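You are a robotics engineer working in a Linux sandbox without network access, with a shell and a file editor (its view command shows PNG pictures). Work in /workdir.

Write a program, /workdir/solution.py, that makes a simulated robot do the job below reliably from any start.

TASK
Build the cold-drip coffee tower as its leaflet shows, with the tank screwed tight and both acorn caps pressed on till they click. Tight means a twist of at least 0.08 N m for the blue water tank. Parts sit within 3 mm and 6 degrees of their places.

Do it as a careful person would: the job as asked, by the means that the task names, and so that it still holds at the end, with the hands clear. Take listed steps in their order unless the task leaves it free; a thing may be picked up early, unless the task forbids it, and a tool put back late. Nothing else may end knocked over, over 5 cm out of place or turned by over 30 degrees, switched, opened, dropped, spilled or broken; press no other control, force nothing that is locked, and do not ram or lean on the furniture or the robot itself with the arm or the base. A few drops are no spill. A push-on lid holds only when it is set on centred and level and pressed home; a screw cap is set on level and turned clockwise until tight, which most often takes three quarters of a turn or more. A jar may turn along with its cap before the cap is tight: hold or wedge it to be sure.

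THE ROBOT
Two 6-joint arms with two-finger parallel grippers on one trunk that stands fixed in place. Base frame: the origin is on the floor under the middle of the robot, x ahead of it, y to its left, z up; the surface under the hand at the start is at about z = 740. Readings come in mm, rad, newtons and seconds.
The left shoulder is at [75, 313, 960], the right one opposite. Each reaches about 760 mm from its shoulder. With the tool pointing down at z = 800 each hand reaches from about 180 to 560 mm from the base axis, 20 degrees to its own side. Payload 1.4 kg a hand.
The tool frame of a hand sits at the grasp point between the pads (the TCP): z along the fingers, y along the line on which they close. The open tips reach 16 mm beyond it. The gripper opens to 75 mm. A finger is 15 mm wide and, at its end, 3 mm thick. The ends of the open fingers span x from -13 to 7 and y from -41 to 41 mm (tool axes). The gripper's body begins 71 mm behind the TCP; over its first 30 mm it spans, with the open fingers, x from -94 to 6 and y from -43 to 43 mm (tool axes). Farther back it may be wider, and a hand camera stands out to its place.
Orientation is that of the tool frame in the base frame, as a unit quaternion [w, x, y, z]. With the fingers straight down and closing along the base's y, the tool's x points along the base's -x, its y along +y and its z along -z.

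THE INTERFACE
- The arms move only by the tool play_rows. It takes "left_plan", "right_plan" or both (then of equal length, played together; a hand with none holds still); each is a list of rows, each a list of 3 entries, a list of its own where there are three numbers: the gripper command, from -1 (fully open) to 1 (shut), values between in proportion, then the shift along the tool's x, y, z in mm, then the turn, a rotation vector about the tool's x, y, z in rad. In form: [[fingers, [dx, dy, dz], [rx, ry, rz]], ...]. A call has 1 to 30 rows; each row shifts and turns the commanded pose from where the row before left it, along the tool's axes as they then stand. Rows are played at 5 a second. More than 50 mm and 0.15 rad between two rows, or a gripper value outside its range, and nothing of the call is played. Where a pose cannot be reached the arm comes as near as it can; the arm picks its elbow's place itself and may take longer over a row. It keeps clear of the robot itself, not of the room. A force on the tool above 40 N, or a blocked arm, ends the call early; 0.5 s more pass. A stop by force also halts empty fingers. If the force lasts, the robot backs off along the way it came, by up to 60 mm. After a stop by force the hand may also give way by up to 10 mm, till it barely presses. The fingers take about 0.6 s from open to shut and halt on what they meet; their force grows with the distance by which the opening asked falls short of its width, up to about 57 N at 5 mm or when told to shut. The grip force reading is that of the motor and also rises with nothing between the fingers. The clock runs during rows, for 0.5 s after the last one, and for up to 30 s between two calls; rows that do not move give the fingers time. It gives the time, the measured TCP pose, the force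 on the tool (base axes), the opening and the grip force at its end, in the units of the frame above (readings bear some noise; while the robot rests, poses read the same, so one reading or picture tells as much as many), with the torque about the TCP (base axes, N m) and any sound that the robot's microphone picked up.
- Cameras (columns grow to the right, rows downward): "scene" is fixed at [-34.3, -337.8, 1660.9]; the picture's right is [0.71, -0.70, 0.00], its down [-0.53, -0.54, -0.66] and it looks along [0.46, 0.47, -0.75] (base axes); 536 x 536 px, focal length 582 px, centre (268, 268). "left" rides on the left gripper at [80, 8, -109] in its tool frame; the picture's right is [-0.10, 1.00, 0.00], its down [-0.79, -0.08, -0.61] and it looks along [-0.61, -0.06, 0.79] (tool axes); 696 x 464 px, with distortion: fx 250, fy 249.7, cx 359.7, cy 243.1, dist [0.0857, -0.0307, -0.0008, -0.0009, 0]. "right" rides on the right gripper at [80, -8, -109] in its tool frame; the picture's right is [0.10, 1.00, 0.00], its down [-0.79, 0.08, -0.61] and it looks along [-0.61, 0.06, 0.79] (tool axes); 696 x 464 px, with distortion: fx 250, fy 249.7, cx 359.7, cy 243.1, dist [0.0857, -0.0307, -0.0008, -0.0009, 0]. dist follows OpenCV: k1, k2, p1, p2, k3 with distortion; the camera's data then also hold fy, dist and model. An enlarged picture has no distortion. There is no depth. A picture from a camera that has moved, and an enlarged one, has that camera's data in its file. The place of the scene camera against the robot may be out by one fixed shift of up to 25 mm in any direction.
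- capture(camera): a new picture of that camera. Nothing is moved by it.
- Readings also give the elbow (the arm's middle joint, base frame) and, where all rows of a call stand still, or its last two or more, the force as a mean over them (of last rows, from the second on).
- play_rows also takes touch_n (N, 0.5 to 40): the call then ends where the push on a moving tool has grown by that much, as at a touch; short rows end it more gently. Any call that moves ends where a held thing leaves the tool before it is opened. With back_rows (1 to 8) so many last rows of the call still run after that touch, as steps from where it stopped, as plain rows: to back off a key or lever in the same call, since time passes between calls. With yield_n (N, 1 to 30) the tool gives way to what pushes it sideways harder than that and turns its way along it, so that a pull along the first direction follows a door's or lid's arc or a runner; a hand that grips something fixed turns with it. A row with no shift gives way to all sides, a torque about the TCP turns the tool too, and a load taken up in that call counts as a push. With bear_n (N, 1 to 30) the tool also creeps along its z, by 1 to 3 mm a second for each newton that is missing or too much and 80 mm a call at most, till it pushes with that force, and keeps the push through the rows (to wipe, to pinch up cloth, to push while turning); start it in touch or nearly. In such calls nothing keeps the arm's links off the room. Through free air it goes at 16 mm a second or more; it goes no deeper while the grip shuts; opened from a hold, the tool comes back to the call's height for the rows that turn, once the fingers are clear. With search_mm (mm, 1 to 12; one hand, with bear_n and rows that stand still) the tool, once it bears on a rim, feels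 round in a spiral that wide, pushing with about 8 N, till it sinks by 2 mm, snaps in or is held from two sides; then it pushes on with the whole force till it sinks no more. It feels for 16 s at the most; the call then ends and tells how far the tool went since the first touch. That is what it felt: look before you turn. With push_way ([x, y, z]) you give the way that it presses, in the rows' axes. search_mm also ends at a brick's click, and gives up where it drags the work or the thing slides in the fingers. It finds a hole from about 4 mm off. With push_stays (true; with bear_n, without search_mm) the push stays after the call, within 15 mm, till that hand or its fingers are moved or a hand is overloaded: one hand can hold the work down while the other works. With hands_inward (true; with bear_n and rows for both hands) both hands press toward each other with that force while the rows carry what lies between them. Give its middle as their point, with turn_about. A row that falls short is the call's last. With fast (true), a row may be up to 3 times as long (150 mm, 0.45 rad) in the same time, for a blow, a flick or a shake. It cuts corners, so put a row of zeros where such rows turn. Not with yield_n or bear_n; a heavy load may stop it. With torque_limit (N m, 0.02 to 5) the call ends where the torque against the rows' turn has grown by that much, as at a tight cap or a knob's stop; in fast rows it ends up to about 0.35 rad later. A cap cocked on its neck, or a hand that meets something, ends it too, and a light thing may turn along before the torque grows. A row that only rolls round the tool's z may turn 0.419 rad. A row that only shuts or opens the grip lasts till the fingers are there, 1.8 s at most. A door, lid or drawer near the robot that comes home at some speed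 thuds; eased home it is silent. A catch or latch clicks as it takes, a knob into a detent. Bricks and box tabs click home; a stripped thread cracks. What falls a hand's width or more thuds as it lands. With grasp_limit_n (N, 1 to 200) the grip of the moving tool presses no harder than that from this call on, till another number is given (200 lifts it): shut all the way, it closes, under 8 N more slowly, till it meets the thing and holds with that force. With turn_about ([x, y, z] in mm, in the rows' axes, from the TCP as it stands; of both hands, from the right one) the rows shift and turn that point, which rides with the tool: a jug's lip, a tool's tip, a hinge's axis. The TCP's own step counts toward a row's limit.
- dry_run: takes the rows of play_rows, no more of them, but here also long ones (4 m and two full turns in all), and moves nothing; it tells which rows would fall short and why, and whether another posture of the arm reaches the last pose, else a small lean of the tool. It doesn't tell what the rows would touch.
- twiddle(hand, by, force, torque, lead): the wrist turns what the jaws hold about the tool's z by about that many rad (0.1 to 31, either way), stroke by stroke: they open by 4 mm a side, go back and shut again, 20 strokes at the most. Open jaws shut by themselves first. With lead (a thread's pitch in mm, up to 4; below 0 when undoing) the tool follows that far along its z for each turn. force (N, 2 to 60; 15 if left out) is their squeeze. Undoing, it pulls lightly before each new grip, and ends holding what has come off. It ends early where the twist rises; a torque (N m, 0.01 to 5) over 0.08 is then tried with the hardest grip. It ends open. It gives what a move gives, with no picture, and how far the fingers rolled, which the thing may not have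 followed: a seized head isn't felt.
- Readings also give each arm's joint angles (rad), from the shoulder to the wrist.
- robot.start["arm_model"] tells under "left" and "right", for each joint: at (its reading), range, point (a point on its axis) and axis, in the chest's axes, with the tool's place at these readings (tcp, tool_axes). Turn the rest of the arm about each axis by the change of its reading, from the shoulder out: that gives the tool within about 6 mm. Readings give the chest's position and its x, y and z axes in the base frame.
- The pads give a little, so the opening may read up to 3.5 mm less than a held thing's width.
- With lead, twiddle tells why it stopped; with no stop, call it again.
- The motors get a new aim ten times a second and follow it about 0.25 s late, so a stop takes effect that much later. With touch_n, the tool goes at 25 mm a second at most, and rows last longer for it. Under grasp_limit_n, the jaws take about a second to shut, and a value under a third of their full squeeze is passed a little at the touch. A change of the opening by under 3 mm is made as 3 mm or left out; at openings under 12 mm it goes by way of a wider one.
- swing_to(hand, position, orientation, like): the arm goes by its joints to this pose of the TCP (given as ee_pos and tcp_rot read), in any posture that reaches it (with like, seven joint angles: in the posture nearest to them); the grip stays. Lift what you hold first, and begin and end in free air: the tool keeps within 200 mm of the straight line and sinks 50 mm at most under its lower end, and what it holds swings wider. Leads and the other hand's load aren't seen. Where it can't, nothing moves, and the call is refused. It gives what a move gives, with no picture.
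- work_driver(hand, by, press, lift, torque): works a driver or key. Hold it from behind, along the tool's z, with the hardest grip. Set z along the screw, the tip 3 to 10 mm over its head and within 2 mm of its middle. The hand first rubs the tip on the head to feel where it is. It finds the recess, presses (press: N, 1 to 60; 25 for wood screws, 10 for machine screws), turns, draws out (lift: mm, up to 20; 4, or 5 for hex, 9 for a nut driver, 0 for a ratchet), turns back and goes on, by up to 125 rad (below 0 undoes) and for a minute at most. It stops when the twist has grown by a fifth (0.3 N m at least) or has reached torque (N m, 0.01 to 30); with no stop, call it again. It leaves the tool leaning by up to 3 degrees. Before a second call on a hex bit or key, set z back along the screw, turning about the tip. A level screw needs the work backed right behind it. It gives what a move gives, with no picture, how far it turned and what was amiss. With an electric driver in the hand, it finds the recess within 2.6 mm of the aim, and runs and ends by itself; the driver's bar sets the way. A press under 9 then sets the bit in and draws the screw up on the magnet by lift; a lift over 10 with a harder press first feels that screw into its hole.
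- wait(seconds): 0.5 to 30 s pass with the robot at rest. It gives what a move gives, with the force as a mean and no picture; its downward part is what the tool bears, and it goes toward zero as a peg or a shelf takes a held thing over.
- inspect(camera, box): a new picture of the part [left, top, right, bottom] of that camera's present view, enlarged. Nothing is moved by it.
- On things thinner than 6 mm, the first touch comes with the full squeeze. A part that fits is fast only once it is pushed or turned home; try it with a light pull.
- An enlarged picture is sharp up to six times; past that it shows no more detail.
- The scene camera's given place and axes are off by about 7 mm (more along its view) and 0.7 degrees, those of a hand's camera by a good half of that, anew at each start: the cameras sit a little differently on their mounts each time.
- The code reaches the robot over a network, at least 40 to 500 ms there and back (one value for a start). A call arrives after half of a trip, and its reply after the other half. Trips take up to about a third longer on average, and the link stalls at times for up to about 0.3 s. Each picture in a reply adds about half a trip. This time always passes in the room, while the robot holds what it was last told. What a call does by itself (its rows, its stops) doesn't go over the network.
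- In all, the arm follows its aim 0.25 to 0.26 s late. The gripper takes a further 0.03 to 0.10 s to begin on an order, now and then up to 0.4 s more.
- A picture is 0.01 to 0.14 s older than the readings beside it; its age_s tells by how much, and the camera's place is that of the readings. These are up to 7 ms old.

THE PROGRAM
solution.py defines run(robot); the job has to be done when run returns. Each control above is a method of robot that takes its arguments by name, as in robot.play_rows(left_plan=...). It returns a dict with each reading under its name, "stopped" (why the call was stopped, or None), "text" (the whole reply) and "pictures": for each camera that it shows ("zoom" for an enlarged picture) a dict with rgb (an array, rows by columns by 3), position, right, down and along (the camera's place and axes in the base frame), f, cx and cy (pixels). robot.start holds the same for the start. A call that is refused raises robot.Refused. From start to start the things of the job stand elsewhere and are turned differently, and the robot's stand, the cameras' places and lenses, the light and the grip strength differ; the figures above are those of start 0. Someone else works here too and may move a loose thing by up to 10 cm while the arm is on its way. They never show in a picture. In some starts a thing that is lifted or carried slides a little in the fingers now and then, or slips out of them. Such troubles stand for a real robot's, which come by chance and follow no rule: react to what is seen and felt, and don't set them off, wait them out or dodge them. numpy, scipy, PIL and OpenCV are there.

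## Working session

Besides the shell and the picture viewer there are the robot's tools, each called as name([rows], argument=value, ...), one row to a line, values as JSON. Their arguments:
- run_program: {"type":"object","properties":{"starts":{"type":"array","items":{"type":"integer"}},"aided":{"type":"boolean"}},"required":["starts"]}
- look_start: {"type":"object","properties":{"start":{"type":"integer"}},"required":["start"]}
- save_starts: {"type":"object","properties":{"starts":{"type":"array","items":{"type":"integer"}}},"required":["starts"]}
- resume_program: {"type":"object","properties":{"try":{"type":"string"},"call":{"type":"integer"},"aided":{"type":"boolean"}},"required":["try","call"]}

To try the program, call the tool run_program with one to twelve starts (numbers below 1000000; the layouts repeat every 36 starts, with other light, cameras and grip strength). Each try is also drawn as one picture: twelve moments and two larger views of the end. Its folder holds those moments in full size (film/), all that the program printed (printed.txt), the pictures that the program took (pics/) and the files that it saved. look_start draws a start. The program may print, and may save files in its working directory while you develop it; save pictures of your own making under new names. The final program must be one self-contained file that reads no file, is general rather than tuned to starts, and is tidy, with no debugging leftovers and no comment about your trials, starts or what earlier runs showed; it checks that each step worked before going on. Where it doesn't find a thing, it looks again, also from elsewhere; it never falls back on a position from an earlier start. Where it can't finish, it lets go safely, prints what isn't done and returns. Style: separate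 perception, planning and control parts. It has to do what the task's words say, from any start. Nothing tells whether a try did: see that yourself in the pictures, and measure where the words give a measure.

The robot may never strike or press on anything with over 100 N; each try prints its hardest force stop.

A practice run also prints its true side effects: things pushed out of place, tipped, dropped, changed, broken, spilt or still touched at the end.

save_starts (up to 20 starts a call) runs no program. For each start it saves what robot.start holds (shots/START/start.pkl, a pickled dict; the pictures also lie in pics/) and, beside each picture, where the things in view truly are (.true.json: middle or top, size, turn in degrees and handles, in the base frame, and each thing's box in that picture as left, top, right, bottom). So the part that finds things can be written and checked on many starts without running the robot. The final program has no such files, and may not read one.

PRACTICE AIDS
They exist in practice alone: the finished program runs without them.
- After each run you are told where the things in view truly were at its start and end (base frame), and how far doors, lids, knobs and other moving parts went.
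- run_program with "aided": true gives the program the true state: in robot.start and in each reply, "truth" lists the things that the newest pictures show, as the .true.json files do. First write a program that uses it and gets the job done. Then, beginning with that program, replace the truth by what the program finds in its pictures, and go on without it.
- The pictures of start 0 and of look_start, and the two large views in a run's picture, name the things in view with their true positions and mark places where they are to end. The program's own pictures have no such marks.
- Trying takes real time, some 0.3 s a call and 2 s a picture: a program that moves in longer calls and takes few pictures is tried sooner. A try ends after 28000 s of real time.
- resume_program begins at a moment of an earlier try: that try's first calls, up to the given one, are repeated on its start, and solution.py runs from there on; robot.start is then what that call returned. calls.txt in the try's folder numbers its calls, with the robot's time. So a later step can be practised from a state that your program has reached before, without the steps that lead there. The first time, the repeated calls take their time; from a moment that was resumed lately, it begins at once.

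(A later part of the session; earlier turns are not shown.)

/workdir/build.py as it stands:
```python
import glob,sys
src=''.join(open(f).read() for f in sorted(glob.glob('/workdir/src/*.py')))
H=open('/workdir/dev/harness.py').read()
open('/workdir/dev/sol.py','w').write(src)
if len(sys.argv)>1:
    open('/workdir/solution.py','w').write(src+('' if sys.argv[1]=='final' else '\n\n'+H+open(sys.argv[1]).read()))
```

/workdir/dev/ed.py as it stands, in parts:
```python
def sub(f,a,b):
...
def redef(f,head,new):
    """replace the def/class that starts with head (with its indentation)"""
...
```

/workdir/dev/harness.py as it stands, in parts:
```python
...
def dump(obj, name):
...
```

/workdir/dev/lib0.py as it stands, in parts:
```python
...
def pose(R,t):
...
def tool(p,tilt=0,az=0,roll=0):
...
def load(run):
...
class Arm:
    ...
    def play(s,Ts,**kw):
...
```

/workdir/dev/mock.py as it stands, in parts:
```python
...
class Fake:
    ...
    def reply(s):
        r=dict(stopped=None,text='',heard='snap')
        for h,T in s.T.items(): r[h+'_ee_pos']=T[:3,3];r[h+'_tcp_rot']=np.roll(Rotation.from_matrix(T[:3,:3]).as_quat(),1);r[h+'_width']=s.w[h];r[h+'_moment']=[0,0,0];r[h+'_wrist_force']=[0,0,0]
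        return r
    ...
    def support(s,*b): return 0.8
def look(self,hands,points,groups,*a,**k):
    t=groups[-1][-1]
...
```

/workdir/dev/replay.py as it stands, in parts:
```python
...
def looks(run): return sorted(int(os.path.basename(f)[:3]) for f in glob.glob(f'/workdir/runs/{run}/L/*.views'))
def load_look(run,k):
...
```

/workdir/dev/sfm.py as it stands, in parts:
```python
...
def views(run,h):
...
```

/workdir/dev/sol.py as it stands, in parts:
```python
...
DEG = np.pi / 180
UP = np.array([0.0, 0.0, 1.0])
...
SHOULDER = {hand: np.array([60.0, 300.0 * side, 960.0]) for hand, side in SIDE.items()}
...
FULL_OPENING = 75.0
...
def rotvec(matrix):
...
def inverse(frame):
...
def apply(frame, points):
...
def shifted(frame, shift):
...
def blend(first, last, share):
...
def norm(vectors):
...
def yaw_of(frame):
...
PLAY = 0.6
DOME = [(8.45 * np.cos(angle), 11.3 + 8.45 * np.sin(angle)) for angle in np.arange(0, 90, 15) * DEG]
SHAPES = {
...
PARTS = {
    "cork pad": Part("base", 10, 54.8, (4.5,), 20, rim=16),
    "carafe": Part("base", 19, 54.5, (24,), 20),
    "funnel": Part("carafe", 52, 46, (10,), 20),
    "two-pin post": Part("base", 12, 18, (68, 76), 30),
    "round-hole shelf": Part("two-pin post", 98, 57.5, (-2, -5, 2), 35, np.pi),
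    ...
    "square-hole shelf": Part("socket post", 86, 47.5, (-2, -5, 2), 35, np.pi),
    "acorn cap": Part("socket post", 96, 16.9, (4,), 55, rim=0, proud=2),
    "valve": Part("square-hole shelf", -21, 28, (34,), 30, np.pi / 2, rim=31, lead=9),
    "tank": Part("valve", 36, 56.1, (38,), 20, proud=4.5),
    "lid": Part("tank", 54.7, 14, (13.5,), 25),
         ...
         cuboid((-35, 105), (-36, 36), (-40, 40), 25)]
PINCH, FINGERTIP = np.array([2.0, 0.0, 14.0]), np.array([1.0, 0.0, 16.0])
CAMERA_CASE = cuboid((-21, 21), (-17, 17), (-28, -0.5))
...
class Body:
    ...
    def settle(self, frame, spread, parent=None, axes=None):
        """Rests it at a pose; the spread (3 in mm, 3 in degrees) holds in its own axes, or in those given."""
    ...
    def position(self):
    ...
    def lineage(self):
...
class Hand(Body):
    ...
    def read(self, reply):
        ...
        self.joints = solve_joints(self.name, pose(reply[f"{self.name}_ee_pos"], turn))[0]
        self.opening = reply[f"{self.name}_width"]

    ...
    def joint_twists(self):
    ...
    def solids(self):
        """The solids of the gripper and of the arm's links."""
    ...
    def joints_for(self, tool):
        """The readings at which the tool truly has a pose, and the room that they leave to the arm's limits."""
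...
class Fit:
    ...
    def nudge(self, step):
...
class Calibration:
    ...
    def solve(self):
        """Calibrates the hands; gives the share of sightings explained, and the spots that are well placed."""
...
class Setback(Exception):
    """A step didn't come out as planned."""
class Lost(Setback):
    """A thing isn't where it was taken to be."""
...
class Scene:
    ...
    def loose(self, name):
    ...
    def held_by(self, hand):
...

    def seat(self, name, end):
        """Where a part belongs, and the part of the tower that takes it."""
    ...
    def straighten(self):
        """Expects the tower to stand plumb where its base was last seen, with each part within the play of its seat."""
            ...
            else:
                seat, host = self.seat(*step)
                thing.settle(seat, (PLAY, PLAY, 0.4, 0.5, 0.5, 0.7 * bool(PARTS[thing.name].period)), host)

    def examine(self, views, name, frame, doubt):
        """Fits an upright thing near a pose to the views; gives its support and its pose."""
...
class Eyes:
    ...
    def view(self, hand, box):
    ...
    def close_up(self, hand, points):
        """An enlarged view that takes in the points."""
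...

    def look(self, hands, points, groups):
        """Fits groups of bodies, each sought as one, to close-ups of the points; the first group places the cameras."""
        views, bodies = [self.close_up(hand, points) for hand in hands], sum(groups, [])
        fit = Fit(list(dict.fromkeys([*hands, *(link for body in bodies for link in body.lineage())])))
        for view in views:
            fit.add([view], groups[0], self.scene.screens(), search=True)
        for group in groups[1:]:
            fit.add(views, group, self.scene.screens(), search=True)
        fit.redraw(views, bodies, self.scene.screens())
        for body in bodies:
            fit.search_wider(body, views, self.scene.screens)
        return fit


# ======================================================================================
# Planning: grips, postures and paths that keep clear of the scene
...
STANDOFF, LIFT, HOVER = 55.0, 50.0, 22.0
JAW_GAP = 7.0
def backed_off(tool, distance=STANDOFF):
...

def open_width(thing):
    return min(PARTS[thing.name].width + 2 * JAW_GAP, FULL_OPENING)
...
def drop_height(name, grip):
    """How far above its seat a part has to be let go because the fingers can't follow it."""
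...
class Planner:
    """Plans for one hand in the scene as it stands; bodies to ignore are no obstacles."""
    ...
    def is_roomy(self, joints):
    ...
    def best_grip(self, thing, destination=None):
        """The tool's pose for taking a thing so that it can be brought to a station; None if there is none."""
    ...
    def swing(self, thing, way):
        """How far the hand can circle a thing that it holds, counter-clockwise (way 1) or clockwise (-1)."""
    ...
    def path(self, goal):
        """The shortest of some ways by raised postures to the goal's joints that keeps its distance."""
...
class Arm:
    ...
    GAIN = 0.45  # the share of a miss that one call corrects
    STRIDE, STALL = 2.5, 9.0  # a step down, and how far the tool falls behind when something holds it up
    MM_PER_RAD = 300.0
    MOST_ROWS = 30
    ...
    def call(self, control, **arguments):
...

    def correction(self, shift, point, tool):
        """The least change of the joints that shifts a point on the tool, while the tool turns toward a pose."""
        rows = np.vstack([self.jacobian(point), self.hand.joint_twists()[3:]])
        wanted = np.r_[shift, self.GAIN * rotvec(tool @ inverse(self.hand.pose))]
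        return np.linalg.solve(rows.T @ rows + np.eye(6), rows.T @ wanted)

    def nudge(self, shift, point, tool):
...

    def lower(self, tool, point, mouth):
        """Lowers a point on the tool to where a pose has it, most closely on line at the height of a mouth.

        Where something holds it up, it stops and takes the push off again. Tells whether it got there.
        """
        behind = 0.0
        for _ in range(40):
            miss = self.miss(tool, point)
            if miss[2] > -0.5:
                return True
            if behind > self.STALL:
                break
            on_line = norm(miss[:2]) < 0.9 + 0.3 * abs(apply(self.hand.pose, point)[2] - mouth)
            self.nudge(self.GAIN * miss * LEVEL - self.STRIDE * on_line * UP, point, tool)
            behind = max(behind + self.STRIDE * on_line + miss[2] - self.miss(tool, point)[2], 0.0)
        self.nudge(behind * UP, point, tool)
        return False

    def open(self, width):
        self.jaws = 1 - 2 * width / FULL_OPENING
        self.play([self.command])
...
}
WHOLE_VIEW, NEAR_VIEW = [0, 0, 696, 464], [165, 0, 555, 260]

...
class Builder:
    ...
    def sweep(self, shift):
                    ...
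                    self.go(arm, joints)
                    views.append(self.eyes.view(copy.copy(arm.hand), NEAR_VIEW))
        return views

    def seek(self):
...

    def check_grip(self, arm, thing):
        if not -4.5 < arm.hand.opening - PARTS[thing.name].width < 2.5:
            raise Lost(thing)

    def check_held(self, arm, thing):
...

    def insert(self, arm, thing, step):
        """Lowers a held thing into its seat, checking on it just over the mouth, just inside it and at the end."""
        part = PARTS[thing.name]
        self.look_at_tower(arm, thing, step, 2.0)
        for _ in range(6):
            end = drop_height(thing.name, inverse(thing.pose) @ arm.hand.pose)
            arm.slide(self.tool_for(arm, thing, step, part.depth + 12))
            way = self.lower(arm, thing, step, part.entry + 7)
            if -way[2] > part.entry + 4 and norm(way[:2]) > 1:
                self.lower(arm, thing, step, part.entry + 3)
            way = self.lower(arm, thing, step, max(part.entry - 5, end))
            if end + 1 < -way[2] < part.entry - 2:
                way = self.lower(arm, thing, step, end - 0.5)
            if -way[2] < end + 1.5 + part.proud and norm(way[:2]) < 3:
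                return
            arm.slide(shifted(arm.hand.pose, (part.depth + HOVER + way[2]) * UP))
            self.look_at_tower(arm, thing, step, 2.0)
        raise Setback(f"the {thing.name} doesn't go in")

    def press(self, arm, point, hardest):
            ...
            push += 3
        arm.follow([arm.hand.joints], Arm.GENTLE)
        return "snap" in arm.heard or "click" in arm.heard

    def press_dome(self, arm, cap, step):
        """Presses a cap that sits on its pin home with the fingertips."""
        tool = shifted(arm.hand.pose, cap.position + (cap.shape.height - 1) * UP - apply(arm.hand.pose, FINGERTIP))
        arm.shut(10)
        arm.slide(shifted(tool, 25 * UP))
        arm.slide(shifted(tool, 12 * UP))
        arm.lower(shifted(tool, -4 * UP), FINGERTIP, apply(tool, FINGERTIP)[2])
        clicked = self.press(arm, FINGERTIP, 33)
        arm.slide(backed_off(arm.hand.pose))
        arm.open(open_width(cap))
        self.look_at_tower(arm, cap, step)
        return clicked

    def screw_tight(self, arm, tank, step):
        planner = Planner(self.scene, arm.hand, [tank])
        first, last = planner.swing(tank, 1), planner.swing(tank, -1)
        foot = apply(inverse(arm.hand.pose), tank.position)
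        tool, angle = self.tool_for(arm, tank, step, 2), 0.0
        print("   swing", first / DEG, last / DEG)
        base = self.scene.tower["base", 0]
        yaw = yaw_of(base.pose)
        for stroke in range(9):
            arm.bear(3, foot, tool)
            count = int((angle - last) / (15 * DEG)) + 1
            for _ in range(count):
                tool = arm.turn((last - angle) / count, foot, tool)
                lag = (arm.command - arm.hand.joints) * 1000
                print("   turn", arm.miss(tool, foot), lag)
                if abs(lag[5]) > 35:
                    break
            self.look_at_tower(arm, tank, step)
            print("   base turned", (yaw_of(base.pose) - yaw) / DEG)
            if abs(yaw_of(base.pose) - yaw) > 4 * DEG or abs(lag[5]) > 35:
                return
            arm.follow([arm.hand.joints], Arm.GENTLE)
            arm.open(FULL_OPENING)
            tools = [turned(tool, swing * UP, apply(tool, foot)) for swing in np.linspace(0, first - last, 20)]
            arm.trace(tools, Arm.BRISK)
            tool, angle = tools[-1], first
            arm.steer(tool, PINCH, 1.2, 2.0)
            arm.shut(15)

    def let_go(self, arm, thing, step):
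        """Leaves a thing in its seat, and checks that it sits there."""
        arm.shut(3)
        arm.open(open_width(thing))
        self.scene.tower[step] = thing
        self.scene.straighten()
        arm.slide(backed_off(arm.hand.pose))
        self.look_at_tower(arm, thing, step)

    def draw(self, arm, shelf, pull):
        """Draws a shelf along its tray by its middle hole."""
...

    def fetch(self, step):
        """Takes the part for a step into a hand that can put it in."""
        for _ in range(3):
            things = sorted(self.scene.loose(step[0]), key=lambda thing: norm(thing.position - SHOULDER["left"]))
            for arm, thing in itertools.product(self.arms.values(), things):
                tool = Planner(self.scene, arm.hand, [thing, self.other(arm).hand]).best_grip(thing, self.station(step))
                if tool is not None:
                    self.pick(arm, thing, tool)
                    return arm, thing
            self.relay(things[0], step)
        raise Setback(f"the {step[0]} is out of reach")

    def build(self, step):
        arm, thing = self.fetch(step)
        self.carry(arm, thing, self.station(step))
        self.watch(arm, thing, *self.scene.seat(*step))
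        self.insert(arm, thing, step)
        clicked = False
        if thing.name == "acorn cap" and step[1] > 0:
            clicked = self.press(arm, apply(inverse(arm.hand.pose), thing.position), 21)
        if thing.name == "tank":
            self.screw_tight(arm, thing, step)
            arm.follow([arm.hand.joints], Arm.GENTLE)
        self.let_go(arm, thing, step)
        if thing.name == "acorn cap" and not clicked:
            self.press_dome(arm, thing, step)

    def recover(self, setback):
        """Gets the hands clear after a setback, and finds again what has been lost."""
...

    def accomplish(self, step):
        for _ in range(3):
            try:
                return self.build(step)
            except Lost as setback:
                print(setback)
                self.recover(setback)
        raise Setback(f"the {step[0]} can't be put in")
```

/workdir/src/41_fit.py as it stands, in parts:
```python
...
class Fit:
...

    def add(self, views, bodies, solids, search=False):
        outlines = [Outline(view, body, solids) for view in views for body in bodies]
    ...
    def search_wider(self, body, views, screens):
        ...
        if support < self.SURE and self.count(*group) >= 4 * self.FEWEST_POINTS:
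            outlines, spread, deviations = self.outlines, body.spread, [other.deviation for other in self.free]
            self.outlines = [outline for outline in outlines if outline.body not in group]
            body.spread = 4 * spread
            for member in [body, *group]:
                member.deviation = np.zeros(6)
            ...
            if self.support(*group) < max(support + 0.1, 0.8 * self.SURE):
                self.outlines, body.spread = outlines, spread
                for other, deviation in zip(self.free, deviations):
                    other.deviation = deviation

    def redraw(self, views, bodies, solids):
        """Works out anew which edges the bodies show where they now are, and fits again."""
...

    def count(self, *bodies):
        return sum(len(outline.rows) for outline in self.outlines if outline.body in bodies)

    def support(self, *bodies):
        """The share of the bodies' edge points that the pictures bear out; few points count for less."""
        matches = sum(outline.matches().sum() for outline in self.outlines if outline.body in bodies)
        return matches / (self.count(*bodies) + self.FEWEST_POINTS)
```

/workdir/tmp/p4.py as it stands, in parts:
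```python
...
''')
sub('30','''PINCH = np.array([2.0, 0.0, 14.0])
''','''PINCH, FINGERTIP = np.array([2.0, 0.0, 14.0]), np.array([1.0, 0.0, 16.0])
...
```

```bash
cd /workdir && cat dev/events.py | head -20; for s in 0 3 4 6 7 11 13 14 17 18; do echo == $s; python3 dev/events.py 016_start$s | head -6 | cut -c1-200; done
```

```text
# things that moved while no hand was shut on them
import sys,glob; sys.path.insert(0,'/workdir/dev')
import lib0,numpy as np
for run in sorted(glob.glob('/workdir/runs/%s*'%sys.argv[1])):
    L=lib0.load(run);last={};print(run.split('/')[-1])
    for n,e in enumerate(L):
        r=e['r']
        if 'left_ee_pos' in r: S=r
        T=r.get('truth') or []
        for t in T:
            if 'post' in t['name'] or 'cap' in t['name']: continue
            c=np.array(t['centre']);d=min(np.linalg.norm(c-S[h+'_ee_pos']) for h in ('left','right'))
            if t['name'] in last:
                m,c0,d0=last[t['name']]
                if np.linalg.norm(c-c0)>8 and d>60: print('  ',t['name'],'calls',m,n,c0,c,'tilt',t['tilt'],'hand dist %.0f > %.0f'%(d0,d),'t',S['time_s'],(e['tag'] or {}).get('where',[])[-6:-2])
            last[t['name']]=(n,c,d)
== 0
016_start0
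   round-hole shelf calls 750 751 [532. 222. 855.] [523. 221. 855.] tilt 0 hand dist 156 > 195 t 949.4 ['build', 'press_dome', 'slide', 'trace']
   brass collar calls 750 751 [531. 222. 861.] [523. 221. 860.] tilt 0 hand dist 151 > 190 t 949.4 ['build', 'press_dome', 'slide', 'trace']
   amber brew cup calls 750 751 [533. 222. 874.] [523. 221. 874.] tilt 0 hand dist 139 > 177 t 949.4 ['build', 'press_dome', 'slide', 'trace']
   stemmed filter calls 750 751 [533. 222. 873.] [523. 221. 873.] tilt 0 hand dist 140 > 178 t 949.4 ['build', 'press_dome', 'slide', 'trace']
   drip dish calls 750 751 [536. 224. 906.] [524. 221. 905.] tilt 0 hand dist 112 > 147 t 949.4 ['build', 'press_dome', 'slide', 'trace']
== 3
016_start3
   brass collar calls 816 817 [572. 218. 861.] [564. 222. 860.] tilt 0 hand dist 132 > 182 t 1066.4 ['build', 'press_dome', 'slide', 'trace']
   amber brew cup calls 816 817 [574. 218. 874.] [565. 221. 874.] tilt 0 hand dist 122 > 170 t 1066.4 ['build', 'press_dome', 'slide', 'trace']
   stemmed filter calls 816 817 [575. 218. 873.] [566. 221. 873.] tilt 0 hand dist 123 > 171 t 1066.4 ['build', 'press_dome', 'slide', 'trace']
   drip dish calls 816 817 [577. 216. 906.] [565. 221. 905.] tilt 0 hand dist 98 > 143 t 1066.4 ['build', 'press_dome', 'slide', 'trace']
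   square-hole shelf calls 816 817 [575. 217. 952.] [564. 222. 951.] tilt 0 hand dist 74 > 108 t 1066.4 ['build', 'press_dome', 'slide', 'trace']
== 4
016_start4
   round-hole shelf calls 914 915 [557. 220. 856.] [548. 220. 855.] tilt 0 hand dist 132 > 173 t 1045.7 ['build', 'press_dome', 'slide', 'trace']
   brass collar calls 914 915 [558. 220. 861.] [549. 219. 860.] tilt 0 hand dist 127 > 168 t 1045.7 ['build', 'press_dome', 'slide', 'trace']
   amber brew cup calls 914 915 [560. 220. 874.] [549. 219. 874.] tilt 0 hand dist 116 > 155 t 1045.7 ['build', 'press_dome', 'slide', 'trace']
   stemmed filter calls 914 915 [561. 219. 873.] [550. 218. 873.] tilt 0 hand dist 116 > 156 t 1045.7 ['build', 'press_dome', 'slide', 'trace']
   drip dish calls 914 915 [564. 221. 906.] [549. 218. 905.] tilt 0 hand dist 90 > 126 t 1045.7 ['build', 'press_dome', 'slide', 'trace']
== 6
016_start6
== 7
016_start7
   brass collar calls 345 346 [371. 335. 772.] [370. 335. 747.] tilt 0 hand dist 40 > 65 t 463.5 ['fetch', 'pick', 'slide', 'trace']
== 11
016_start11
   brass collar calls 314 315 [330. 331. 747.] [346. 388. 747.] tilt 0 hand dist 244 > 94 t 459.2 ['fetch', 'pick', 'go', 'travel']
   brass collar calls 315 316 [346. 388. 747.] [350. 399. 747.] tilt 0 hand dist 94 > 102 t 459.2 ['fetch', 'pick', 'go', 'travel']
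== 13
016_start13
== 14
016_start14
== 17
016_start17
   amber brew cup calls 1022 1023 [559. 212. 874.] [551. 209. 874.] tilt 0 hand dist 103 > 152 t 1487.7 ['build', 'insert', 'slide', 'trace']
   drip dish calls 1022 1023 [560. 212. 906.] [550. 209. 905.] tilt 0 hand dist 71 > 121 t 1487.7 ['build', 'insert', 'slide', 'trace']
   square-hole shelf calls 1022 1023 [565. 213. 951.] [552. 209. 951.] tilt 0 hand dist 26 > 76 t 1487.7 ['build', 'insert', 'slide', 'trace']
   drip valve calls 1114 1115 [552. 208. 948.] [549. 208. 969.] tilt 2 hand dist 76 > 77 t 1614.0 ['build', 'insert', 'slide', 'trace']
   drip valve calls 1117 1118 [549. 208. 969.] [548. 209. 961.] tilt 1 hand dist 77 > 77 t 1618.7 ['build', 'insert', 'slide', 'trace']
== 18
016_start18
   stemmed filter calls 388 389 [414. 136. 765.] [499.  92. 765.] tilt 0 hand dist 90 > 104 t 660.0 ['pick', 'steer', 'slide', 'trace']
```

```bash
cd /workdir && sed -n 296,321p runs/016_start17/out.txt | sed -E 's/moved \[[^]]*\] //; s/tower [0-9 ]*//; s/cpu[0-9.]* //' | cut -c1-330; sed -n 91,104p runs/016_start17/out.txt | sed -E 's/moved \[[^]]*\] //; s/tower [0-9 ]*//; s/cpu[0-9.]* //' | cut -c1-260
```

```text
STEP ('valve', 0)
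  look 142 c979 t1418 valve sup 0.92 hand 0.9
   steer 4 True [ 0.1  0.2 -0.7] rot [ 0.  -0.3  0.1]
   shut left 27.4 tilt 35 head -49 hand moved [-0.4 -0.   0.  -0.  -0.1  0. ]
  look 143 c986 t1430 valve sup 0.77 hand 0.0
  look 144 c990 t1439 valve sup 0.65 off seat [-3.5  5.5 53.5] tilt 0.2 hand 1.0 1.4
   lower 4 True -2.8,-0.6,13.0 -2.1,0.5,8.5 -1.3,-0.5,6.5 -0.0,-0.3,3.8 -0.1,-0.8,-0.2 rot [0.1 1.2 0.1]
  look 145 c997 t1449 valve sup 0.78 off seat [ 1.3  1.9 27.7] tilt 1.1 hand 2.3 1.6
   lower 2 True 1.3,1.9,2.7 1.4,2.5,0.8 1.2,1.5,0.5 rot [0.5 1.3 0.7]
  look 146 c1001 t1454 valve sup 0.79 off seat [ 1.2  1.3 25.3] tilt 1.3 hand 2.2 1.5
   lower 6 True 1.2,1.3,8.3 0.8,0.8,4.6 1.4,1.1,4.9 1.1,0.4,4.5 -0.5,0.0,2.8 -0.6,-0.0,0.7 -1.0,-0.4,-2.0 rot [0.6 2.2 0.2]
  look 147 c1009 t1465 valve sup 0.63 off seat [ 0.7 -2.6 15.4] tilt 1.7 hand 3.1 1.5
   lower 11 False 0.7,-2.6,15.9 1.0,-1.9,14.5 0.2,-2.0,12.0 0.6,-2.2,11.4 -0.2,-1.1,8.9 0.8,-0.7,8.0 0.1,-0.9,5.0 -0.4,-0.9,1.5 0.7,-0.6,1.3 3.9,-0.5,1.6 4.3,-0.4,1.1 1.5,0.4,1.4 rot [ 0.3  2.  -0. ]
  look 148 c1022 t1481 valve sup 0.56 off seat [-1.1 -3.6  1.8] tilt 2.3 hand 1.6 0.9
  look 149 c1025 t1488 valve sup 0.72 off seat [10.5  3.5 49.5] tilt 3.1 hand 1.6 1.8
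   lower 6 True -1.1,0.7,12.8 -1.4,0.0,8.8 -0.5,-0.2,7.7 0.1,-0.2,5.9 -0.0,-0.1,5.8 -0.2,-0.1,3.5 -0.7,0.2,-1.0 rot [0.2 0.9 0. ]
  look 150 c1034 t1499 valve sup 0.77 off seat [-0.2  2.1 28.1] tilt 0.9 hand 2.3 1.6
   lower 5 True -0.2,2.1,3.1 -0.2,1.7,3.2 0.9,1.2,2.6 -0.1,0.7,2.1 -0.3,0.2,0.9 -0.4,-0.1,-4.6 rot [ 0.2  1.7 -0. ]
  look 151 c1041 t1506 valve sup 0.77 off seat [-0.2  0.6 20.4] tilt 1.5 hand 2.4 1.7
   lower 3 True -0.2,0.6,3.4 0.1,0.5,3.4 1.2,0.4,3.0 0.4,-0.0,-1.4 rot [ 0.1  1.6 -0. ]
  look 152 c1046 t1512 valve sup 0.77 off seat [ 0.  -0.2 15.5] tilt 1.7 hand 2.2 1.8
   lower 9 True 0.0,-0.2,16.0 -0.0,0.0,14.6 -0.9,-0.4,11.7 -0.1,-0.8,10.2 -0.5,-1.0,6.8 -0.1,-0.7,6.0 -0.1,-0.4,2.3 0.8,0.4,0.6 1.7,-0.6,0.6 4.5,-0.0,0.5 rot [ 0.4  1.5 -0.1]
  look 153 c1057 t1524 valve sup 0.80 off seat [ 0.7 -1.7  0.1] tilt 1.4 hand 2.0 2.2
   shut left 27.7 tilt 33 head -14 hand moved [ 0.3 -1.2 -0.1 -0.1  0.   0.1]
  look 154 c1062 t1532 valve sup 0.89 off seat [0.4 0.  0. ] tilt 0.3 hand 1.0 1.4
CHECKPOINT 15 call 1062 t 1531.5 120 rss 221 08:25
  look 43 c301 t466 round-h sup 0.88 off seat [ 0.6  2.3 39.3] tilt 1.3 hand 1.3 1.9
   lower 2 True 0.2,0.4,3.6 0.4,-0.2,1.6 0.0,-0.3,-0.2 rot [0.1 0.2 0.1]
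  look 44 c306 t471 round-h sup 0.89 off seat [ 0.1  0.1 30.6] tilt 0.3 hand 1.5 2.0
   lower 6 False 0.1,0.1,11.6 -0.6,0.3,11.1 1.0,-0.1,11.2 -0.0,-0.2,8.3 -0.8,-0.1,8.4 -0.5,0.3,8.3 -0.3,0.9,10.5 rot [0.1 0.5 0.2]
  look 45 c314 t479 round-h sup 0.90 off seat [ 0.4 -0.3 29.8] tilt 0.2 hand 1.0 1.9
  look 46 c317 t482 round-h sup 0.90 off seat [-1.2 -0.  44.5] tilt 0.9 hand 1.2 1.7
   lower 6 False -0.2,0.2,5.0 1.4,0.1,4.3 1.0,0.1,2.6 0.6,0.2,2.3 0.9,-0.2,1.9 0.1,0.4,1.8 -0.6,0.3,2.0 rot [-0.   0.2 -0.1]
  look 47 c326 t493 round-h sup 0.89 off seat [-0.7 -0.4 33.1] tilt 0.2 hand 0.8 1.5
   lower 6 False -0.7,-0.4,14.1 -0.5,-1.1,13.7 -1.5,-0.4,12.8 -0.7,-0.3,12.5 0.6,-0.4,12.9 0.8,-0.4,12.7 -0.7,-0.1,12.9 rot [ 0.   0.2 -0.1]
  look 48 c334 t501 round-h sup 0.88 off seat [-0.5 -0.4 32.4] tilt 0.1 hand 0.7 1.6
  look 49 c337 t504 round-h sup 0.89 off seat [-1.2 -0.4 45. ] tilt 0.6 hand 0.6 1.7
   lower 5 True -0.1,-0.9,5.6 1.0,-0.7,5.5 0.7,-1.0,2.7 0.2,-0.5,2.6 0.7,-0.1,2.4 -0.3,-0.1,-1.2 rot [0.2 0.2 0. ]
  look 50 c345 t513 round-h sup 0.88 off seat [ 0.1  0.5 30.7] tilt 0.1 hand 1.3 2.1
   lower 6 True 0.1,0.5,11.7 0.8,0.6,11.2 0.3,1.0,8.6 0.0,0.5,6.3 -0.6,0.4,1.4 0.2,0.8,0.6 0.2,0.3,-0.6 rot [-0.   0.8  0.2]
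```

```bash
cd /workdir && cat dev/jolts.py | head -20; python3 dev/jolts.py 016_start{0,3,4,6,7,11,13,14,17,18} | cut -c1-400 | head -30; tail -30 runs/022_start13/solution.py | cut -c1-200
```

```text
# calls in which the fingers open or shut and something jumps
import sys,glob; sys.path.insert(0,'/workdir/dev')
import lib0,numpy as np,collections
N=collections.Counter()
for run in sorted(sum((glob.glob('/workdir/runs/%s*'%a) for a in sys.argv[1:]),[])):
    L=lib0.load(run);prev=None;out=[]
    for n,e in enumerate(L):
        r=e['r']
        if e['name']=='play_rows' and prev and e['tag'] and 'where' in e['tag']:
            w=e['tag']['where'];k=w[-2];h=e['tag']['h']
            if k in('open','shut'):
                N[k]+=1;J=[]
                for t in r.get('truth') or []:
                    P=[p for p in prevT if p['name']==t['name']]
                    if len(P)<sum(x['name']==t['name'] for x in r['truth']): continue
                    p=min(P,key=lambda p:np.linalg.norm(np.subtract(p['centre'],t['centre'])));d=np.subtract(t['centre'],p['centre']);y=(t['yaw']-p['yaw']+180)%360-180
                    if np.hypot(*d[:2])>4 or d[2]>1.5 or abs(y)>6 or t['tilt']-p['tilt']>3: J.append('%s%s y%d t%d>%d'%(t['name'][:9],d.astype(int),y,p['tilt'],t['tilt']))
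                dh=np.linalg.norm(np.subtract(r[h+'_ee_pos'],prev[h+'_ee_pos']))
                if J or dh>4.5: out.append('  %d %s/%s hand %.0f %s'%(n,w[-3],k,dh,' '.join(J[:2])))
        if 'left_ee_pos' in r: prev=r
016_start0
  798 let_go/open hand 1 two-pin p[-5 -2  0] y4 t2>4 two-pin p[-6 -2  0] y-2 t2>4
016_start11
  211 let_go/open hand 0 two-pin p[-2  0  0] y34 t3>1
  258 let_go/open hand 0 two-pin p[-4  1  0] y4 t4>0
  592 let_go/open hand 5 
016_start13
  272 let_go/open hand 0 two-pin p[0 0 0] y22 t0>1 two-pin p[ 51 -41   1] y10 t4>63
016_start14
  67 pick/shut hand 4 cork pad[-1  4  1] y2 t0>0
  91 let_go/open hand 6 
  183 pick/shut hand 3 two-pin p[4 2 0] y-4 t0>2
  225 let_go/open hand 3 two-pin p[-2  2  0] y11 t2>1
  282 let_go/open hand 8 tower bas[ 5 -1  0] y1 t0>0 cork pad[ 5 -1  0] y1 t0>0
016_start17
  243 let_go/open hand 4 two-pin p[0 2 1] y14 t2>4
  614 let_go/open hand 5 
  952 press_dome/shut hand 7 
  1059 let_go/open hand 0 socket po[-4  1 -1] y-1 t2>0 drip valv[-5  0  0] y0 t1>0
  1081 pick/shut hand 5 
016_start18
  91 let_go/open hand 6 
  264 let_go/open hand 6 
016_start3
  437 let_go/open hand 7 stemmed f[-4  2  0] y0 t3>0
  863 let_go/open hand 2 drip dish[-4  2 -1] y0 t2>0 socket po[-4  1 -1] y0 t2>0
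016_start4
  126 let_go/open hand 5 
  224 let_go/open hand 6 
  892 press_dome/shut hand 5 
import numpy as np
def show(r,label,*names):
    print(label,'t%.1f'%r['time_s'],*r['left_ee_pos'],'w',r['left_width'],'g',r['left_grip_force'],r.get('heard',''),r['stopped'] or '',' '.join('%s:%d,%d,%d/%d/%d'%(t['name'][:5],*t['centre'],t['yaw'
def grip(robot,w,n=1,**k): return robot.play_rows(left_plan=[[1-2*w/75,[0,0,0],[0,0,0]]]*n,**k)
from scipy.spatial.transform import Rotation
def variant():
    k=int(open('/workdir/tmp/counter').read());open('/workdir/tmp/counter','w').write(str(k+1));return k
def move(robot,r,d,n=4,g=1.0,**k):
    R=Rotation.from_quat(np.roll(r['left_tcp_rot'],-1)).as_matrix();return robot.play_rows(left_plan=[[g,(R.T@np.array(d,float)/n).tolist(),[0,0,0]]]*n,**k)
def posts(r): return [t for t in r['truth'] if t['name']=='two-pin post']
def run(robot):
    r=robot.start
    r=move(robot,r,(-5,5,0),grasp_limit_n=20);r=grip(robot,32);r=move(robot,r,(3,-3,3),g=0.15);out=[]
    for lift,size in ((0,7),(12,0),(12,6),(-6,7)):
        out.append('\n%d %d:'%(lift,size))
        for a in (-40,140,50,-130,-10,-70,-40,170):
            d=np.array([size*np.cos(np.radians(a)),size*np.sin(np.radians(a)),lift])
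            grip(robot,0,2,grasp_limit_n=30);r=move(robot,r,d,2);A=posts(r);grip(robot,32);r=move(robot,r,-d,2,g=0.15);B=posts(r)
            out.append('z%d t%d>%d y%d,%d |'%(A[1]['centre'][2]-813,A[1]['tilt'],B[1]['tilt'],B[0]['yaw']-A[0]['yaw'],B[1]['yaw']-A[1]['yaw']))
            if B[1]['tilt']>20: return print(*out)
    print(*out)
```

```bash
cd /workdir && cat dev/ed.py && cat > tmp/e.py <<'E'
import sys; sys.path.insert(0,'dev')
from ed import *
# control
sub('60','''    STRIDE, STALL = 2.5, 9.0  # a step down, and how far the tool falls behind when something holds it up
''','''    STRIDE = 2.5  # a step down
    STALL, STALL_IN_AIR = 11.0, 25.0  # how far the command may go down while the tool stands still
    TURN_WEIGHT = 2.5  # what a turn of the tool counts against a turn of a joint
''')
redef('60','    def correction','''    def correction(self, shift, point, tool):
        """A small change of the joints that shifts a point on the tool, while the tool turns toward a pose."""
        rows = np.vstack([self.jacobian(point), self.TURN_WEIGHT * self.hand.joint_twists()[3:]])
        wanted = np.r_[shift, self.TURN_WEIGHT * self.GAIN * rotvec(tool @ inverse(self.hand.pose))]
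        return np.linalg.solve(rows.T @ rows + np.eye(6), rows.T @ wanted)
''')
redef('60','    def lower','''    def lower(self, tool, point, mouth):
        """Lowers a point on the tool to where a pose has it, most closely on line at the height of a mouth.

        Where something holds it up, it stops and takes the push off again. Tells whether it got there.
        """
        lowest, behind = np.inf, 0.0
        for _ in range(50):
            miss, height = self.miss(tool, point), apply(self.hand.pose, point)[2] - mouth
            if miss[2] > -0.5:
                return True
            if height < lowest - 1.2:
                lowest, behind = height, 0.0
            if behind > (self.STALL if height < 2 else self.STALL_IN_AIR):
                break
            stride = self.STRIDE * (norm(miss[:2]) < 0.9 + 0.3 * abs(height))
            self.nudge(self.GAIN * miss * LEVEL - stride * UP, point, tool)
            behind += stride
        self.nudge(behind * UP, point, tool)
        return False
''')
redef('60','    def open','''    def ease(self):
        """Takes all push and twist off the tool."""
        self.follow([self.hand.joints], self.GENTLE)

    def twist(self):
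        """The clockwise twist (N m) about the upright that the last joint puts out, its own friction included."""
        lead = self.command[5] - self.hand.joints[5]
        return -self.STIFFNESS[5] / 1000 * lead / self.hand.joint_twists()[5, 5]

    def open(self, width):
        self.jaws = 1 - 2 * width / FULL_OPENING
        self.play([self.command])
''')
sub('40','''        self.opening = reply[f"{self.name}_width"]''','''        self.opening, self.squeeze = reply[f"{self.name}_width"], reply[f"{self.name}_grip_force"]''')
# scene
sub('44','''                seat, host = self.seat(*step)
                thing.settle(seat, (PLAY, PLAY, 0.4, 0.5, 0.5, 0.7 * bool(PARTS[thing.name].period)), host)
''','''                (seat, host), part = self.seat(*step), PARTS[thing.name]
                height = np.clip(thing.position[2] - seat[2, 3], 0, part.proud)
                spread = (PLAY, PLAY, 1.0 if part.proud else 0.4, 0.5, 0.5, 0.7 * bool(part.period))
                thing.settle(shifted(seat, height * UP), spread, host)
''')
sub('44','''    def examine(self''','''    def place_camera(self, view):
        """Finds the play of a view's arm from the known things in it."""
        screens = [(thing.shape, thing.pose) for thing in self.things if not thing.shape.clear]
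        Fit([view.hand]).add([view], self.things, screens + view.hand.solids(), search=True)

    def examine(self''')
sub('30','rim=0, proud=2)','rim=0, proud=1.5)')
sub('30','proud=4.5)','proud=6)')
sub('30','''PINCH, FINGERTIP = np.array([2.0, 0.0, 14.0]), np.array([1.0, 0.0, 16.0])''','''PINCH = np.array([2.0, 0.0, 14.0])''')
sub('30','''DOME = [(8.45 * np.cos(angle), 11.3 + 8.45''','''DOME_CENTRE = 11.3
DOME = [(8.45 * np.cos(angle), DOME_CENTRE + 8.45''')
E
python3 tmp/e.py; cat dev/lib0.py | sed -n '/^class Rec/,/^def load/p' | cut -c1-200
```

```text
def sub(f,a,b):
    import glob
    f=glob.glob('/workdir/src/'+f+'*')[0] if '/' not in f else f
    s=open(f).read();assert s.count(a)==1,(f,a,s.count(a));open(f,'w').write(s.replace(a,b))
def redef(f,head,new):
    """replace the def/class that starts with head (with its indentation)"""
    import glob,re
    f=glob.glob('/workdir/src/'+f+'*')[0] if '/' not in f else f
    L=open(f).read().split('\n');I=[i for i,l in enumerate(L) if l.startswith(head)];assert len(I)==1,(f,head,I)
    i=I[0];ind=len(head)-len(head.lstrip());j=i+1
    while j<len(L) and (not L[j].strip() or len(L[j])-len(L[j].lstrip())>ind): j+=1
    while not L[j-1].strip(): j-=1
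    if not new:
        while j<len(L)-1 and not L[j].strip(): j+=1
    open(f,'w').write('\n'.join(L[:i]+(new.strip('\n').split('\n') if new else [])+L[j:]))
class Rec:
    def __init__(s,robot):
        s._r=robot;s.start=robot.start;s.Refused=robot.Refused;s.f=open('log.pkl','wb');s.tag=None
        s._put('start',{},robot.start)
    def _put(s,name,kw,r):
        r=dict(r);r['pictures']={c:{k:v for k,v in p.items() if k!='rgb'} for c,p in r.get('pictures',{}).items()}
        pickle.dump(dict(name=name,kw=kw,r=r,tag=s.tag),s.f);s.f.flush()
    def __getattr__(s,name):
        def f(**kw):
            r=getattr(s._r,name)(**kw);s._put(name,kw,r);return r
        return f
def load(run):
```

```bash
cd /workdir && cat > tmp/e.py <<'E'
import sys; sys.path.insert(0,'dev')
from ed import *
sub('41','''    def add(self, views''','''    def state(self):
        return self.outlines, [(body.spread, body.deviation) for body in self.free]

    def restore(self, state):
        self.outlines = state[0]
        for body, (spread, deviation) in zip(self.free, state[1]):
            body.spread, body.deviation = spread, deviation

    def add(self, views''')
sub('41','''            outlines, spread, deviations = self.outlines, body.spread, [other.deviation for other in self.free]
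            self.outlines = [outline for outline in outlines if outline.body not in group]
            body.spread = 4 * spread
''','''            before = self.state()
            self.outlines = [outline for outline in self.outlines if outline.body not in group]
            body.spread = 4 * body.spread
''')
sub('41','''                self.outlines, body.spread = outlines, spread
                for other, deviation in zip(self.free, deviations):
                    other.deviation = deviation
''','''                self.restore(before)
''')
sub('41','''    def redraw(self''','''    def seek(self, views, groups, screens):
        """Fits groups of bodies, each sought as one; the first group places the cameras, one after the other."""
        bodies = sum(groups, [])
        self.information = np.eye(len(self.information))
        for view in views:
            self.add([view], groups[0], screens(), search=True)
        for group in groups[1:]:
            self.add(views, group, screens(), search=True)
        self.redraw(views, bodies, screens())
        for body in bodies:
            self.search_wider(body, views, screens)

    def redraw(self''')
s=open('src/41_fit.py').read()
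s=s[:s.index('    def count(self')]+'''    def count(self, *bodies):
        return sum(len(outline.rows) for outline in self.outlines if outline.body in bodies)

    def support(self, *bodies, view=None):
        """The share of the bodies' edge points that the pictures, or one of them, bear out; few points count for less."""
        matches = [outline.matches() for outline in self.outlines if outline.body in bodies and view in (None, outline.view)]
        return sum(map(np.sum, matches)) / (sum(map(len, matches)) + self.FEWEST_POINTS)
'''
open('src/41_fit.py','w').write(s)
E
python3 tmp/e.py; python3 build.py; cat > tmp/o.py <<'E'
import sys; sys.path.insert(0,'/workdir/dev')
from replay import *
R=[]
for run in sys.argv[1:]:
    for k in looks(run):
        (scene,hands,points,groups,*_),views,truth=load_look(run,k)
        if len(groups)<2: continue
        bodies=sum(groups,[]);fit=Fit(list(dict.fromkeys([*hands,*(l for b in bodies for l in b.lineage())])));s0=fit.state();row=[]
        for order in (views,views[::-1]):
            fit.restore(s0);fit.seek(order,groups,scene.screens)
            row.append([fit.support(*g,view=v) for g in groups for v in views]+[fit.support(*bodies),*(bodies[-1].position-groups[0][-1].position)])
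        R.append((run,k,bodies[-1].name,np.array(row)))
pickle.dump(R,open('tmp/order_%s.pkl'%sys.argv[1],'wb'))
E
(python3 tmp/o.py 016_start0 016_start3 016_start11 & python3 tmp/o.py 016_start17 016_start4; wait) 2>&1 | tail -5; cat > tmp/o2.py <<'E'
import pickle,numpy as np
np.set_printoptions(precision=2,suppress=True,linewidth=200)
R=sum((pickle.load(open(f'tmp/order_016_start{s}.pkl','rb')) for s in (0,17)),[]);print(len(R));seen={}
for run,k,n,r in R:
    d=np.linalg.norm(r[0,5:]-r[1,5:])
    if d>1.0 or r[:,:2].min()<0.4:
        seen[run,n]=seen.get((run,n),0)+1
        if seen[run,n]<3: print(run[9:],k,n[:6],r[0,:5],r[1,:5],'%.1f'%d)
print(np.percentile([r[1,:4] for _,_,n,r in R if n!='tank'],[1,5,20,50],axis=0))
E
python3 tmp/o2.py | head -50
```

```text
580
0 118 valve [0.82 0.83 0.85 0.71 0.83] [0.83 0.88 0.86 0.71 0.85] 3.1
0 122 valve [0.45 0.84 0.2  0.87 0.69] [0.18 0.52 0.16 0.79 0.43] 15.8
0 127 tank [0.32 0.73 0.68 0.25 0.52] [0.64 0.78 0.65 0.46 0.68] 4.4
0 128 tank [0.31 0.81 0.66 0.29 0.56] [0.65 0.85 0.65 0.41 0.71] 4.9
3 48 collar [0.64 0.62 0.88 0.24 0.62] [0.78 0.83 0.88 0.75 0.82] 2.1
3 85 socket [0.64 0.71 0.74 0.74 0.7 ] [0.61 0.7  0.74 0.74 0.68] 1.0
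3 92 square [0.71 0.75 0.84 0.75 0.76] [0.33 0.74 0.81 0.27 0.55] 3.3
3 101 square [0.47 0.7  0.82 0.12 0.57] [0.71 0.77 0.8  0.88 0.78] 2.5
3 155 lid [0.64 0.51 0.86 0.8  0.66] [0.57 0.55 0.86 0.13 0.55] 1.8
17 73 filter [0.36 0.61 0.5  0.19 0.49] [0.71 0.76 0.65 0.7  0.74] 6.8
17 120 square [0.62 0.83 0.81 0.92 0.83] [0.69 0.83 0.83 0.88 0.84] 1.2
17 141 acorn  [0.32 0.84 0.82 0.82 0.8 ] [0.33 0.85 0.57 0.72 0.78] 0.7
17 144 valve [0.69 0.45 0.79 0.49 0.59] [0.79 0.86 0.81 0.71 0.82] 9.0
17 147 valve [0.77 0.7  0.85 0.27 0.72] [0.76 0.85 0.85 0.59 0.81] 1.7
17 175 tank [0.48 0.59 0.51 0.41 0.53] [0.54 0.57 0.53 0.39 0.54] 1.4
17 176 tank [0.58 0.61 0.55 0.4  0.57] [0.55 0.6  0.54 0.4  0.56] 1.2
4 40 round- [0.64 0.86 0.74 0.91 0.84] [0.72 0.87 0.74 0.9  0.85] 2.8
4 141 valve [0.84 0.85 0.86 0.71 0.84] [0.83 0.79 0.87 0.71 0.82] 1.7
4 142 valve [0.86 0.84 0.85 0.73 0.85] [0.86 0.77 0.86 0.7  0.82] 1.7
4 154 tank [0.59 0.6  0.52 0.45 0.57] [0.59 0.61 0.55 0.47 0.59] 1.3
4 167 tank [0.58 0.58 0.57 0.47 0.57] [0.62 0.58 0.57 0.47 0.59] 2.4
[[0.5  0.57 0.57 0.38]
 [0.61 0.69 0.63 0.59]
 [0.72 0.76 0.71 0.67]
 [0.79 0.83 0.79 0.75]]
```

```bash
cd /workdir && cat > tmp/e.py <<'E'
import sys; sys.path.insert(0,'dev')
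from ed import *
redef('44','    def look(self','''    def look(self, hands, points, groups):
        """Fits groups of bodies to close-ups of the points, beginning with the camera that gives the better fit."""
        views = [self.close_up(hand, points) for hand in hands]
        fit = Fit(list(dict.fromkeys([*hands, *(link for group in groups for body in group for link in body.lineage())])))
        before, results = fit.state(), []
        for order in itertools.permutations(views[::-1]):
            fit.restore(before)
            fit.seek(order, groups, self.scene.screens)
            supports = [fit.support(*group, view=view) for group in groups for view in views]
            results.append((sum(supports), fit.state()))
            if min(supports) > 0.7:
                break
        fit.restore(max(results, key=lambda result: result[0])[1])
        return fit
''')
sub('70','''                    views.append(self.eyes.view(copy.copy(arm.hand), NEAR_VIEW))
''','''                    views.append(self.eyes.view(copy.copy(arm.hand), NEAR_VIEW))
                    self.scene.place_camera(views[-1])
''')
redef('70','    def check_grip','''    def check_grip(self, arm, thing):
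        if not arm.grips(PARTS[thing.name].width):
            raise Lost(thing)
''')
sub('60','''    def open(self''','''    def grips(self, width):
        return -4.5 < self.hand.opening - width < 2.5 and self.hand.squeeze > 4

    def open(self''')
redef('70','    def insert','''    def insert(self, arm, thing, step):
        """Lowers a held thing into its seat, checking on it just over the mouth, just inside it and at the end."""
        part = PARTS[thing.name]
        self.look_at_tower(arm, thing, step, 2.0)
        arm.slide(self.tool_for(arm, thing, step, part.depth + 13))
        for _ in range(6):
            end = drop_height(thing.name, inverse(thing.pose) @ arm.hand.pose) + part.proud + 0.7
            way = self.lower(arm, thing, step, part.entry + 7)
            if -way[2] > part.entry + 4 and norm(way[:2]) > 1:
                self.lower(arm, thing, step, part.entry + 3)
            way = self.lower(arm, thing, step, max(part.entry - 5, end))
            if end + 1 < -way[2] < part.entry - 2:
                way = self.lower(arm, thing, step, end)
            if -way[2] < end + 1.6 and norm(way[:2]) < 8:
                return
            arm.slide(shifted(arm.hand.pose, max(part.entry + 9 + way[2], 0) * UP))
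            self.look_at_tower(arm, thing, step, 2.0)
        raise Setback(f"the {thing.name} doesn't go in")
''')
sub('70','''        arm.follow([arm.hand.joints], Arm.GENTLE)
        return "snap"''','''        arm.ease()
        return "snap"''')
redef('70','    def press_dome','''    def press_dome(self, arm, cap, step):
        """Presses a cap that sits on its pin home, with the fingertips astride its dome; tells whether it clicked."""
        astride = PINCH + (0, 0, 7.5)
        tool = shifted(arm.hand.pose, cap.position + DOME_CENTRE * UP - apply(arm.hand.pose, astride))
        arm.open(12.5)
        arm.slide(shifted(tool, 30 * UP))
        arm.slide(shifted(tool, 14 * UP))
        arm.lower(shifted(tool, -1.5 * UP), astride, apply(tool, astride)[2])
        clicked = self.press(arm, astride, 33)
        arm.slide(backed_off(arm.hand.pose))
        arm.open(open_width(cap))
        self.look_at_tower(arm, cap, step)
        return clicked
''')
sub('60','''        self.play([self.command])

    def shut''','''        self.play([self.command], grasp_limit_n=200)

    def shut''')
redef('70','    def screw_tight','''    def screw_tight(self, arm, tank, step):
        """Turns the tank clockwise, stroke by stroke, till it holds against the twist."""
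        planner = Planner(self.scene, arm.hand, [tank])
        first, last = planner.swing(tank, 1), planner.swing(tank, -1)
        middle = shifted(self.tool_for(arm, tank, step, 0), -self.scene.seat(*step)[0][:3, 3])
        foot, angle = inverse(middle)[:3, 3], 0.0
        base = self.scene.tower["base", 0]
        yaw = yaw_of(base.pose)
        for stroke in range(26):
            tool, twists = pose(tank.position, angle * UP) @ middle, []
            arm.bear(3, foot, tool)
            count = int((angle - last) / (15 * DEG)) + 1
            for _ in range(count):
                tool = arm.turn((last - angle) / count, foot, tool)
                twists.append(arm.twist())
                if twists[-1] > 0.6 or sum(twist > 0.16 for twist in twists) > 1:
                    break
            arm.ease()
            arm.open(FULL_OPENING)
            self.look_at_tower(arm, tank, step)
            print("   twists", np.multiply(twists, 100).astype(int), "base turned %.1f" % ((yaw_of(base.pose) - yaw) / DEG), SQUEEZE, arm.heard)
            if max(twists) > 0.16 or tank.position[2] - self.scene.seat(*step)[0][2, 3] < 0.3:
                SQUEEZE[0] += 6
            if abs(yaw_of(base.pose) - yaw) > 15 * DEG or "crack" in arm.heard or SQUEEZE[0] > 40:
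                return
            arm.trace([pose(tank.position, swing * UP) @ middle for swing in np.linspace(last, first, 20)], Arm.BRISK)
            angle = first
            arm.steer(pose(tank.position, angle * UP) @ middle, PINCH, 1.2, 2.0)
            arm.shut(SQUEEZE[0])
''')
sub('70','WHOLE_VIEW, NEAR_VIEW =','SQUEEZE = [12]\nWHOLE_VIEW, NEAR_VIEW =')
redef('70','    def let_go','''    def let_go(self, arm, thing, step):
        """Leaves a thing in its seat, and checks that it sits there."""
        if arm.jaws > 0.99:
            arm.shut(3)
            arm.open(open_width(thing))
        arm.slide(backed_off(arm.hand.pose))
        way = self.look_at_tower(arm, thing, step)
        if -way[2] > PARTS[thing.name].proud + 2:
            raise Lost(thing)
''')
redef('70','    def fetch','''    def fetch(self, step):
        """Takes the part for a step into a hand that can put it in, unless one has it already."""
        for arm in self.arms.values():
            for thing in self.scene.held_by(arm.hand):
                return arm, thing
        for _ in range(3):
            things = sorted(self.scene.loose(step[0]), key=lambda thing: norm(thing.position - SHOULDER["left"]))
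            for arm, thing in itertools.product(self.arms.values(), things):
                tool = Planner(self.scene, arm.hand, [thing, self.other(arm).hand]).best_grip(thing, self.station(step))
                if tool is not None:
                    self.pick(arm, thing, tool)
                    return arm, thing
            self.relay(things[0], step)
        raise Setback(f"the {step[0]} is out of reach")
''')
redef('70','    def build','''    def build(self, step):
        arm, thing = self.fetch(step)
        self.carry(arm, thing, self.station(step))
        self.watch(arm, thing, *self.scene.seat(*step))
        self.insert(arm, thing, step)
        self.scene.tower[step] = thing
        self.scene.straighten()
        clicked = False
        if thing.name == "acorn cap" and step[1] > 0:
            clicked = self.press(arm, apply(inverse(arm.hand.pose), thing.position), 21)
        if thing.name == "tank":
            self.screw_tight(arm, thing, step)
        self.let_go(arm, thing, step)
        if thing.name == "acorn cap" and not clicked:
            self.press_dome(arm, thing, step)
''')
redef('70','    def recover','''    def get_clear(self, arm):
        """Draws a hand back into free air: upward with what it still holds, else open and backward."""
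        arm.call("wait", seconds=1)
        for thing in self.scene.held_by(arm.hand):
            if not arm.grips(PARTS[thing.name].width):
                self.scene.forget(thing)
        away = shifted(arm.hand.pose, LIFT * UP)
        if not self.scene.held_by(arm.hand):
            arm.open(min(arm.hand.opening + 2 * JAW_GAP * (arm.jaws > 0.99), FULL_OPENING))
            away = backed_off(arm.hand.pose)
        if not Planner(self.scene, arm.hand).is_roomy(arm.hand.joints):
            tools = [blend(arm.hand.pose, away, share) for share in (1, 0.7, 0.4)]
            arm.slide(next((tool for tool in tools if arm.hand.joints_for(tool)[1] > 0.02), arm.hand.pose))

    def recover(self, setback):
        """Gets the hands clear after a setback, and gives up what is no longer where it was taken to be."""
        for arm in self.arms.values():
            self.get_clear(arm)
        if isinstance(setback, Lost) and not isinstance(setback.thing.parent, Hand):
            self.scene.forget(setback.thing)
''')
redef('70','    def accomplish','''    def accomplish(self, step):
        for _ in range(4):
            try:
                self.seek()
                return self.build(step)
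            except Setback as setback:
                print(f"{setback}; trying again")
                self.recover(setback)
        raise Setback(f"the {step[0]} can't be put in")
''')
sub('44','''    def seat(self''','''    def forget(self, thing):
        self.things = [other for other in self.things if other is not thing]
        self.tower = {step: part for step, part in self.tower.items() if part is not thing}

    def seat(self''')
E
python3 tmp/e.py; sed -i "s/r\[h+'_width'\]=s.w\[h\];/r[h+'_width']=s.w[h];r[h+'_grip_force']=20;/" dev/mock.py; python3 build.py; python3 dev/mock.py 3 | cut -c1-400; python3 - <<'E'
import sys; sys.path.insert(0,'/workdir/dev')
import lib0,numpy as np
for s in (0,3,4,6,7,11,13,14,17,18):
    L=lib0.load(f'/workdir/runs/016_start{s}');g=[e['r'][e['tag']['h']+'_grip_force'] for e in L if e['name']=='play_rows' and 'insert' in e['tag']['where']]
    h=[e['r'][e['tag']['h']+'_grip_force'] for e in L if e['name']=='play_rows' and e['tag']['where'][-3:-1]==['pick','shut']]
    print(s,min(g),sorted(h)[:3],end='; ')
E
```

```text
3 ok 1187s cpu 12 corL15/+24 carL20/+36 funL20/+24 twoL40/-26 twoL50/-26 rouL20/+26 colL25/+0 cupL25/-12 filL25/-24 disL25/-36 socL60/-50 socR60/+10 squL32/+44 acoL40/-48 acoL30/-48 valL35/-46 tanL40/-36 sw50 sw-45 lidL45/-60
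0 15.3 [15.6, 15.9, 15.9]; 3 15.6 [16.2, 16.3, 16.4]; 4 15.1 [15.3, 16.8, 17.0]; 6 18.1 [18.0, 19.5, 19.8]; 7 18.6 [19.5, 19.8, 20.3]; 11 15.5 [15.8, 15.9, 16.4]; 13 16.3 [16.7, 16.8, 17.2]; 14 15.4 [16.0, 16.1, 16.6]; 17 15.1 [15.5, 15.6, 15.8]; 18 17.6 [17.9, 18.3, 19.7]; 
```

```bash
cd /workdir && python3 build.py dev/t1.py && python3 -c "import ast;ast.parse(open('solution.py').read())" && df -h . | tail -1 && du -sh runs
```

```text
/dev/vda        252G  4.0G   78G   5% /
2.5G	runs
```

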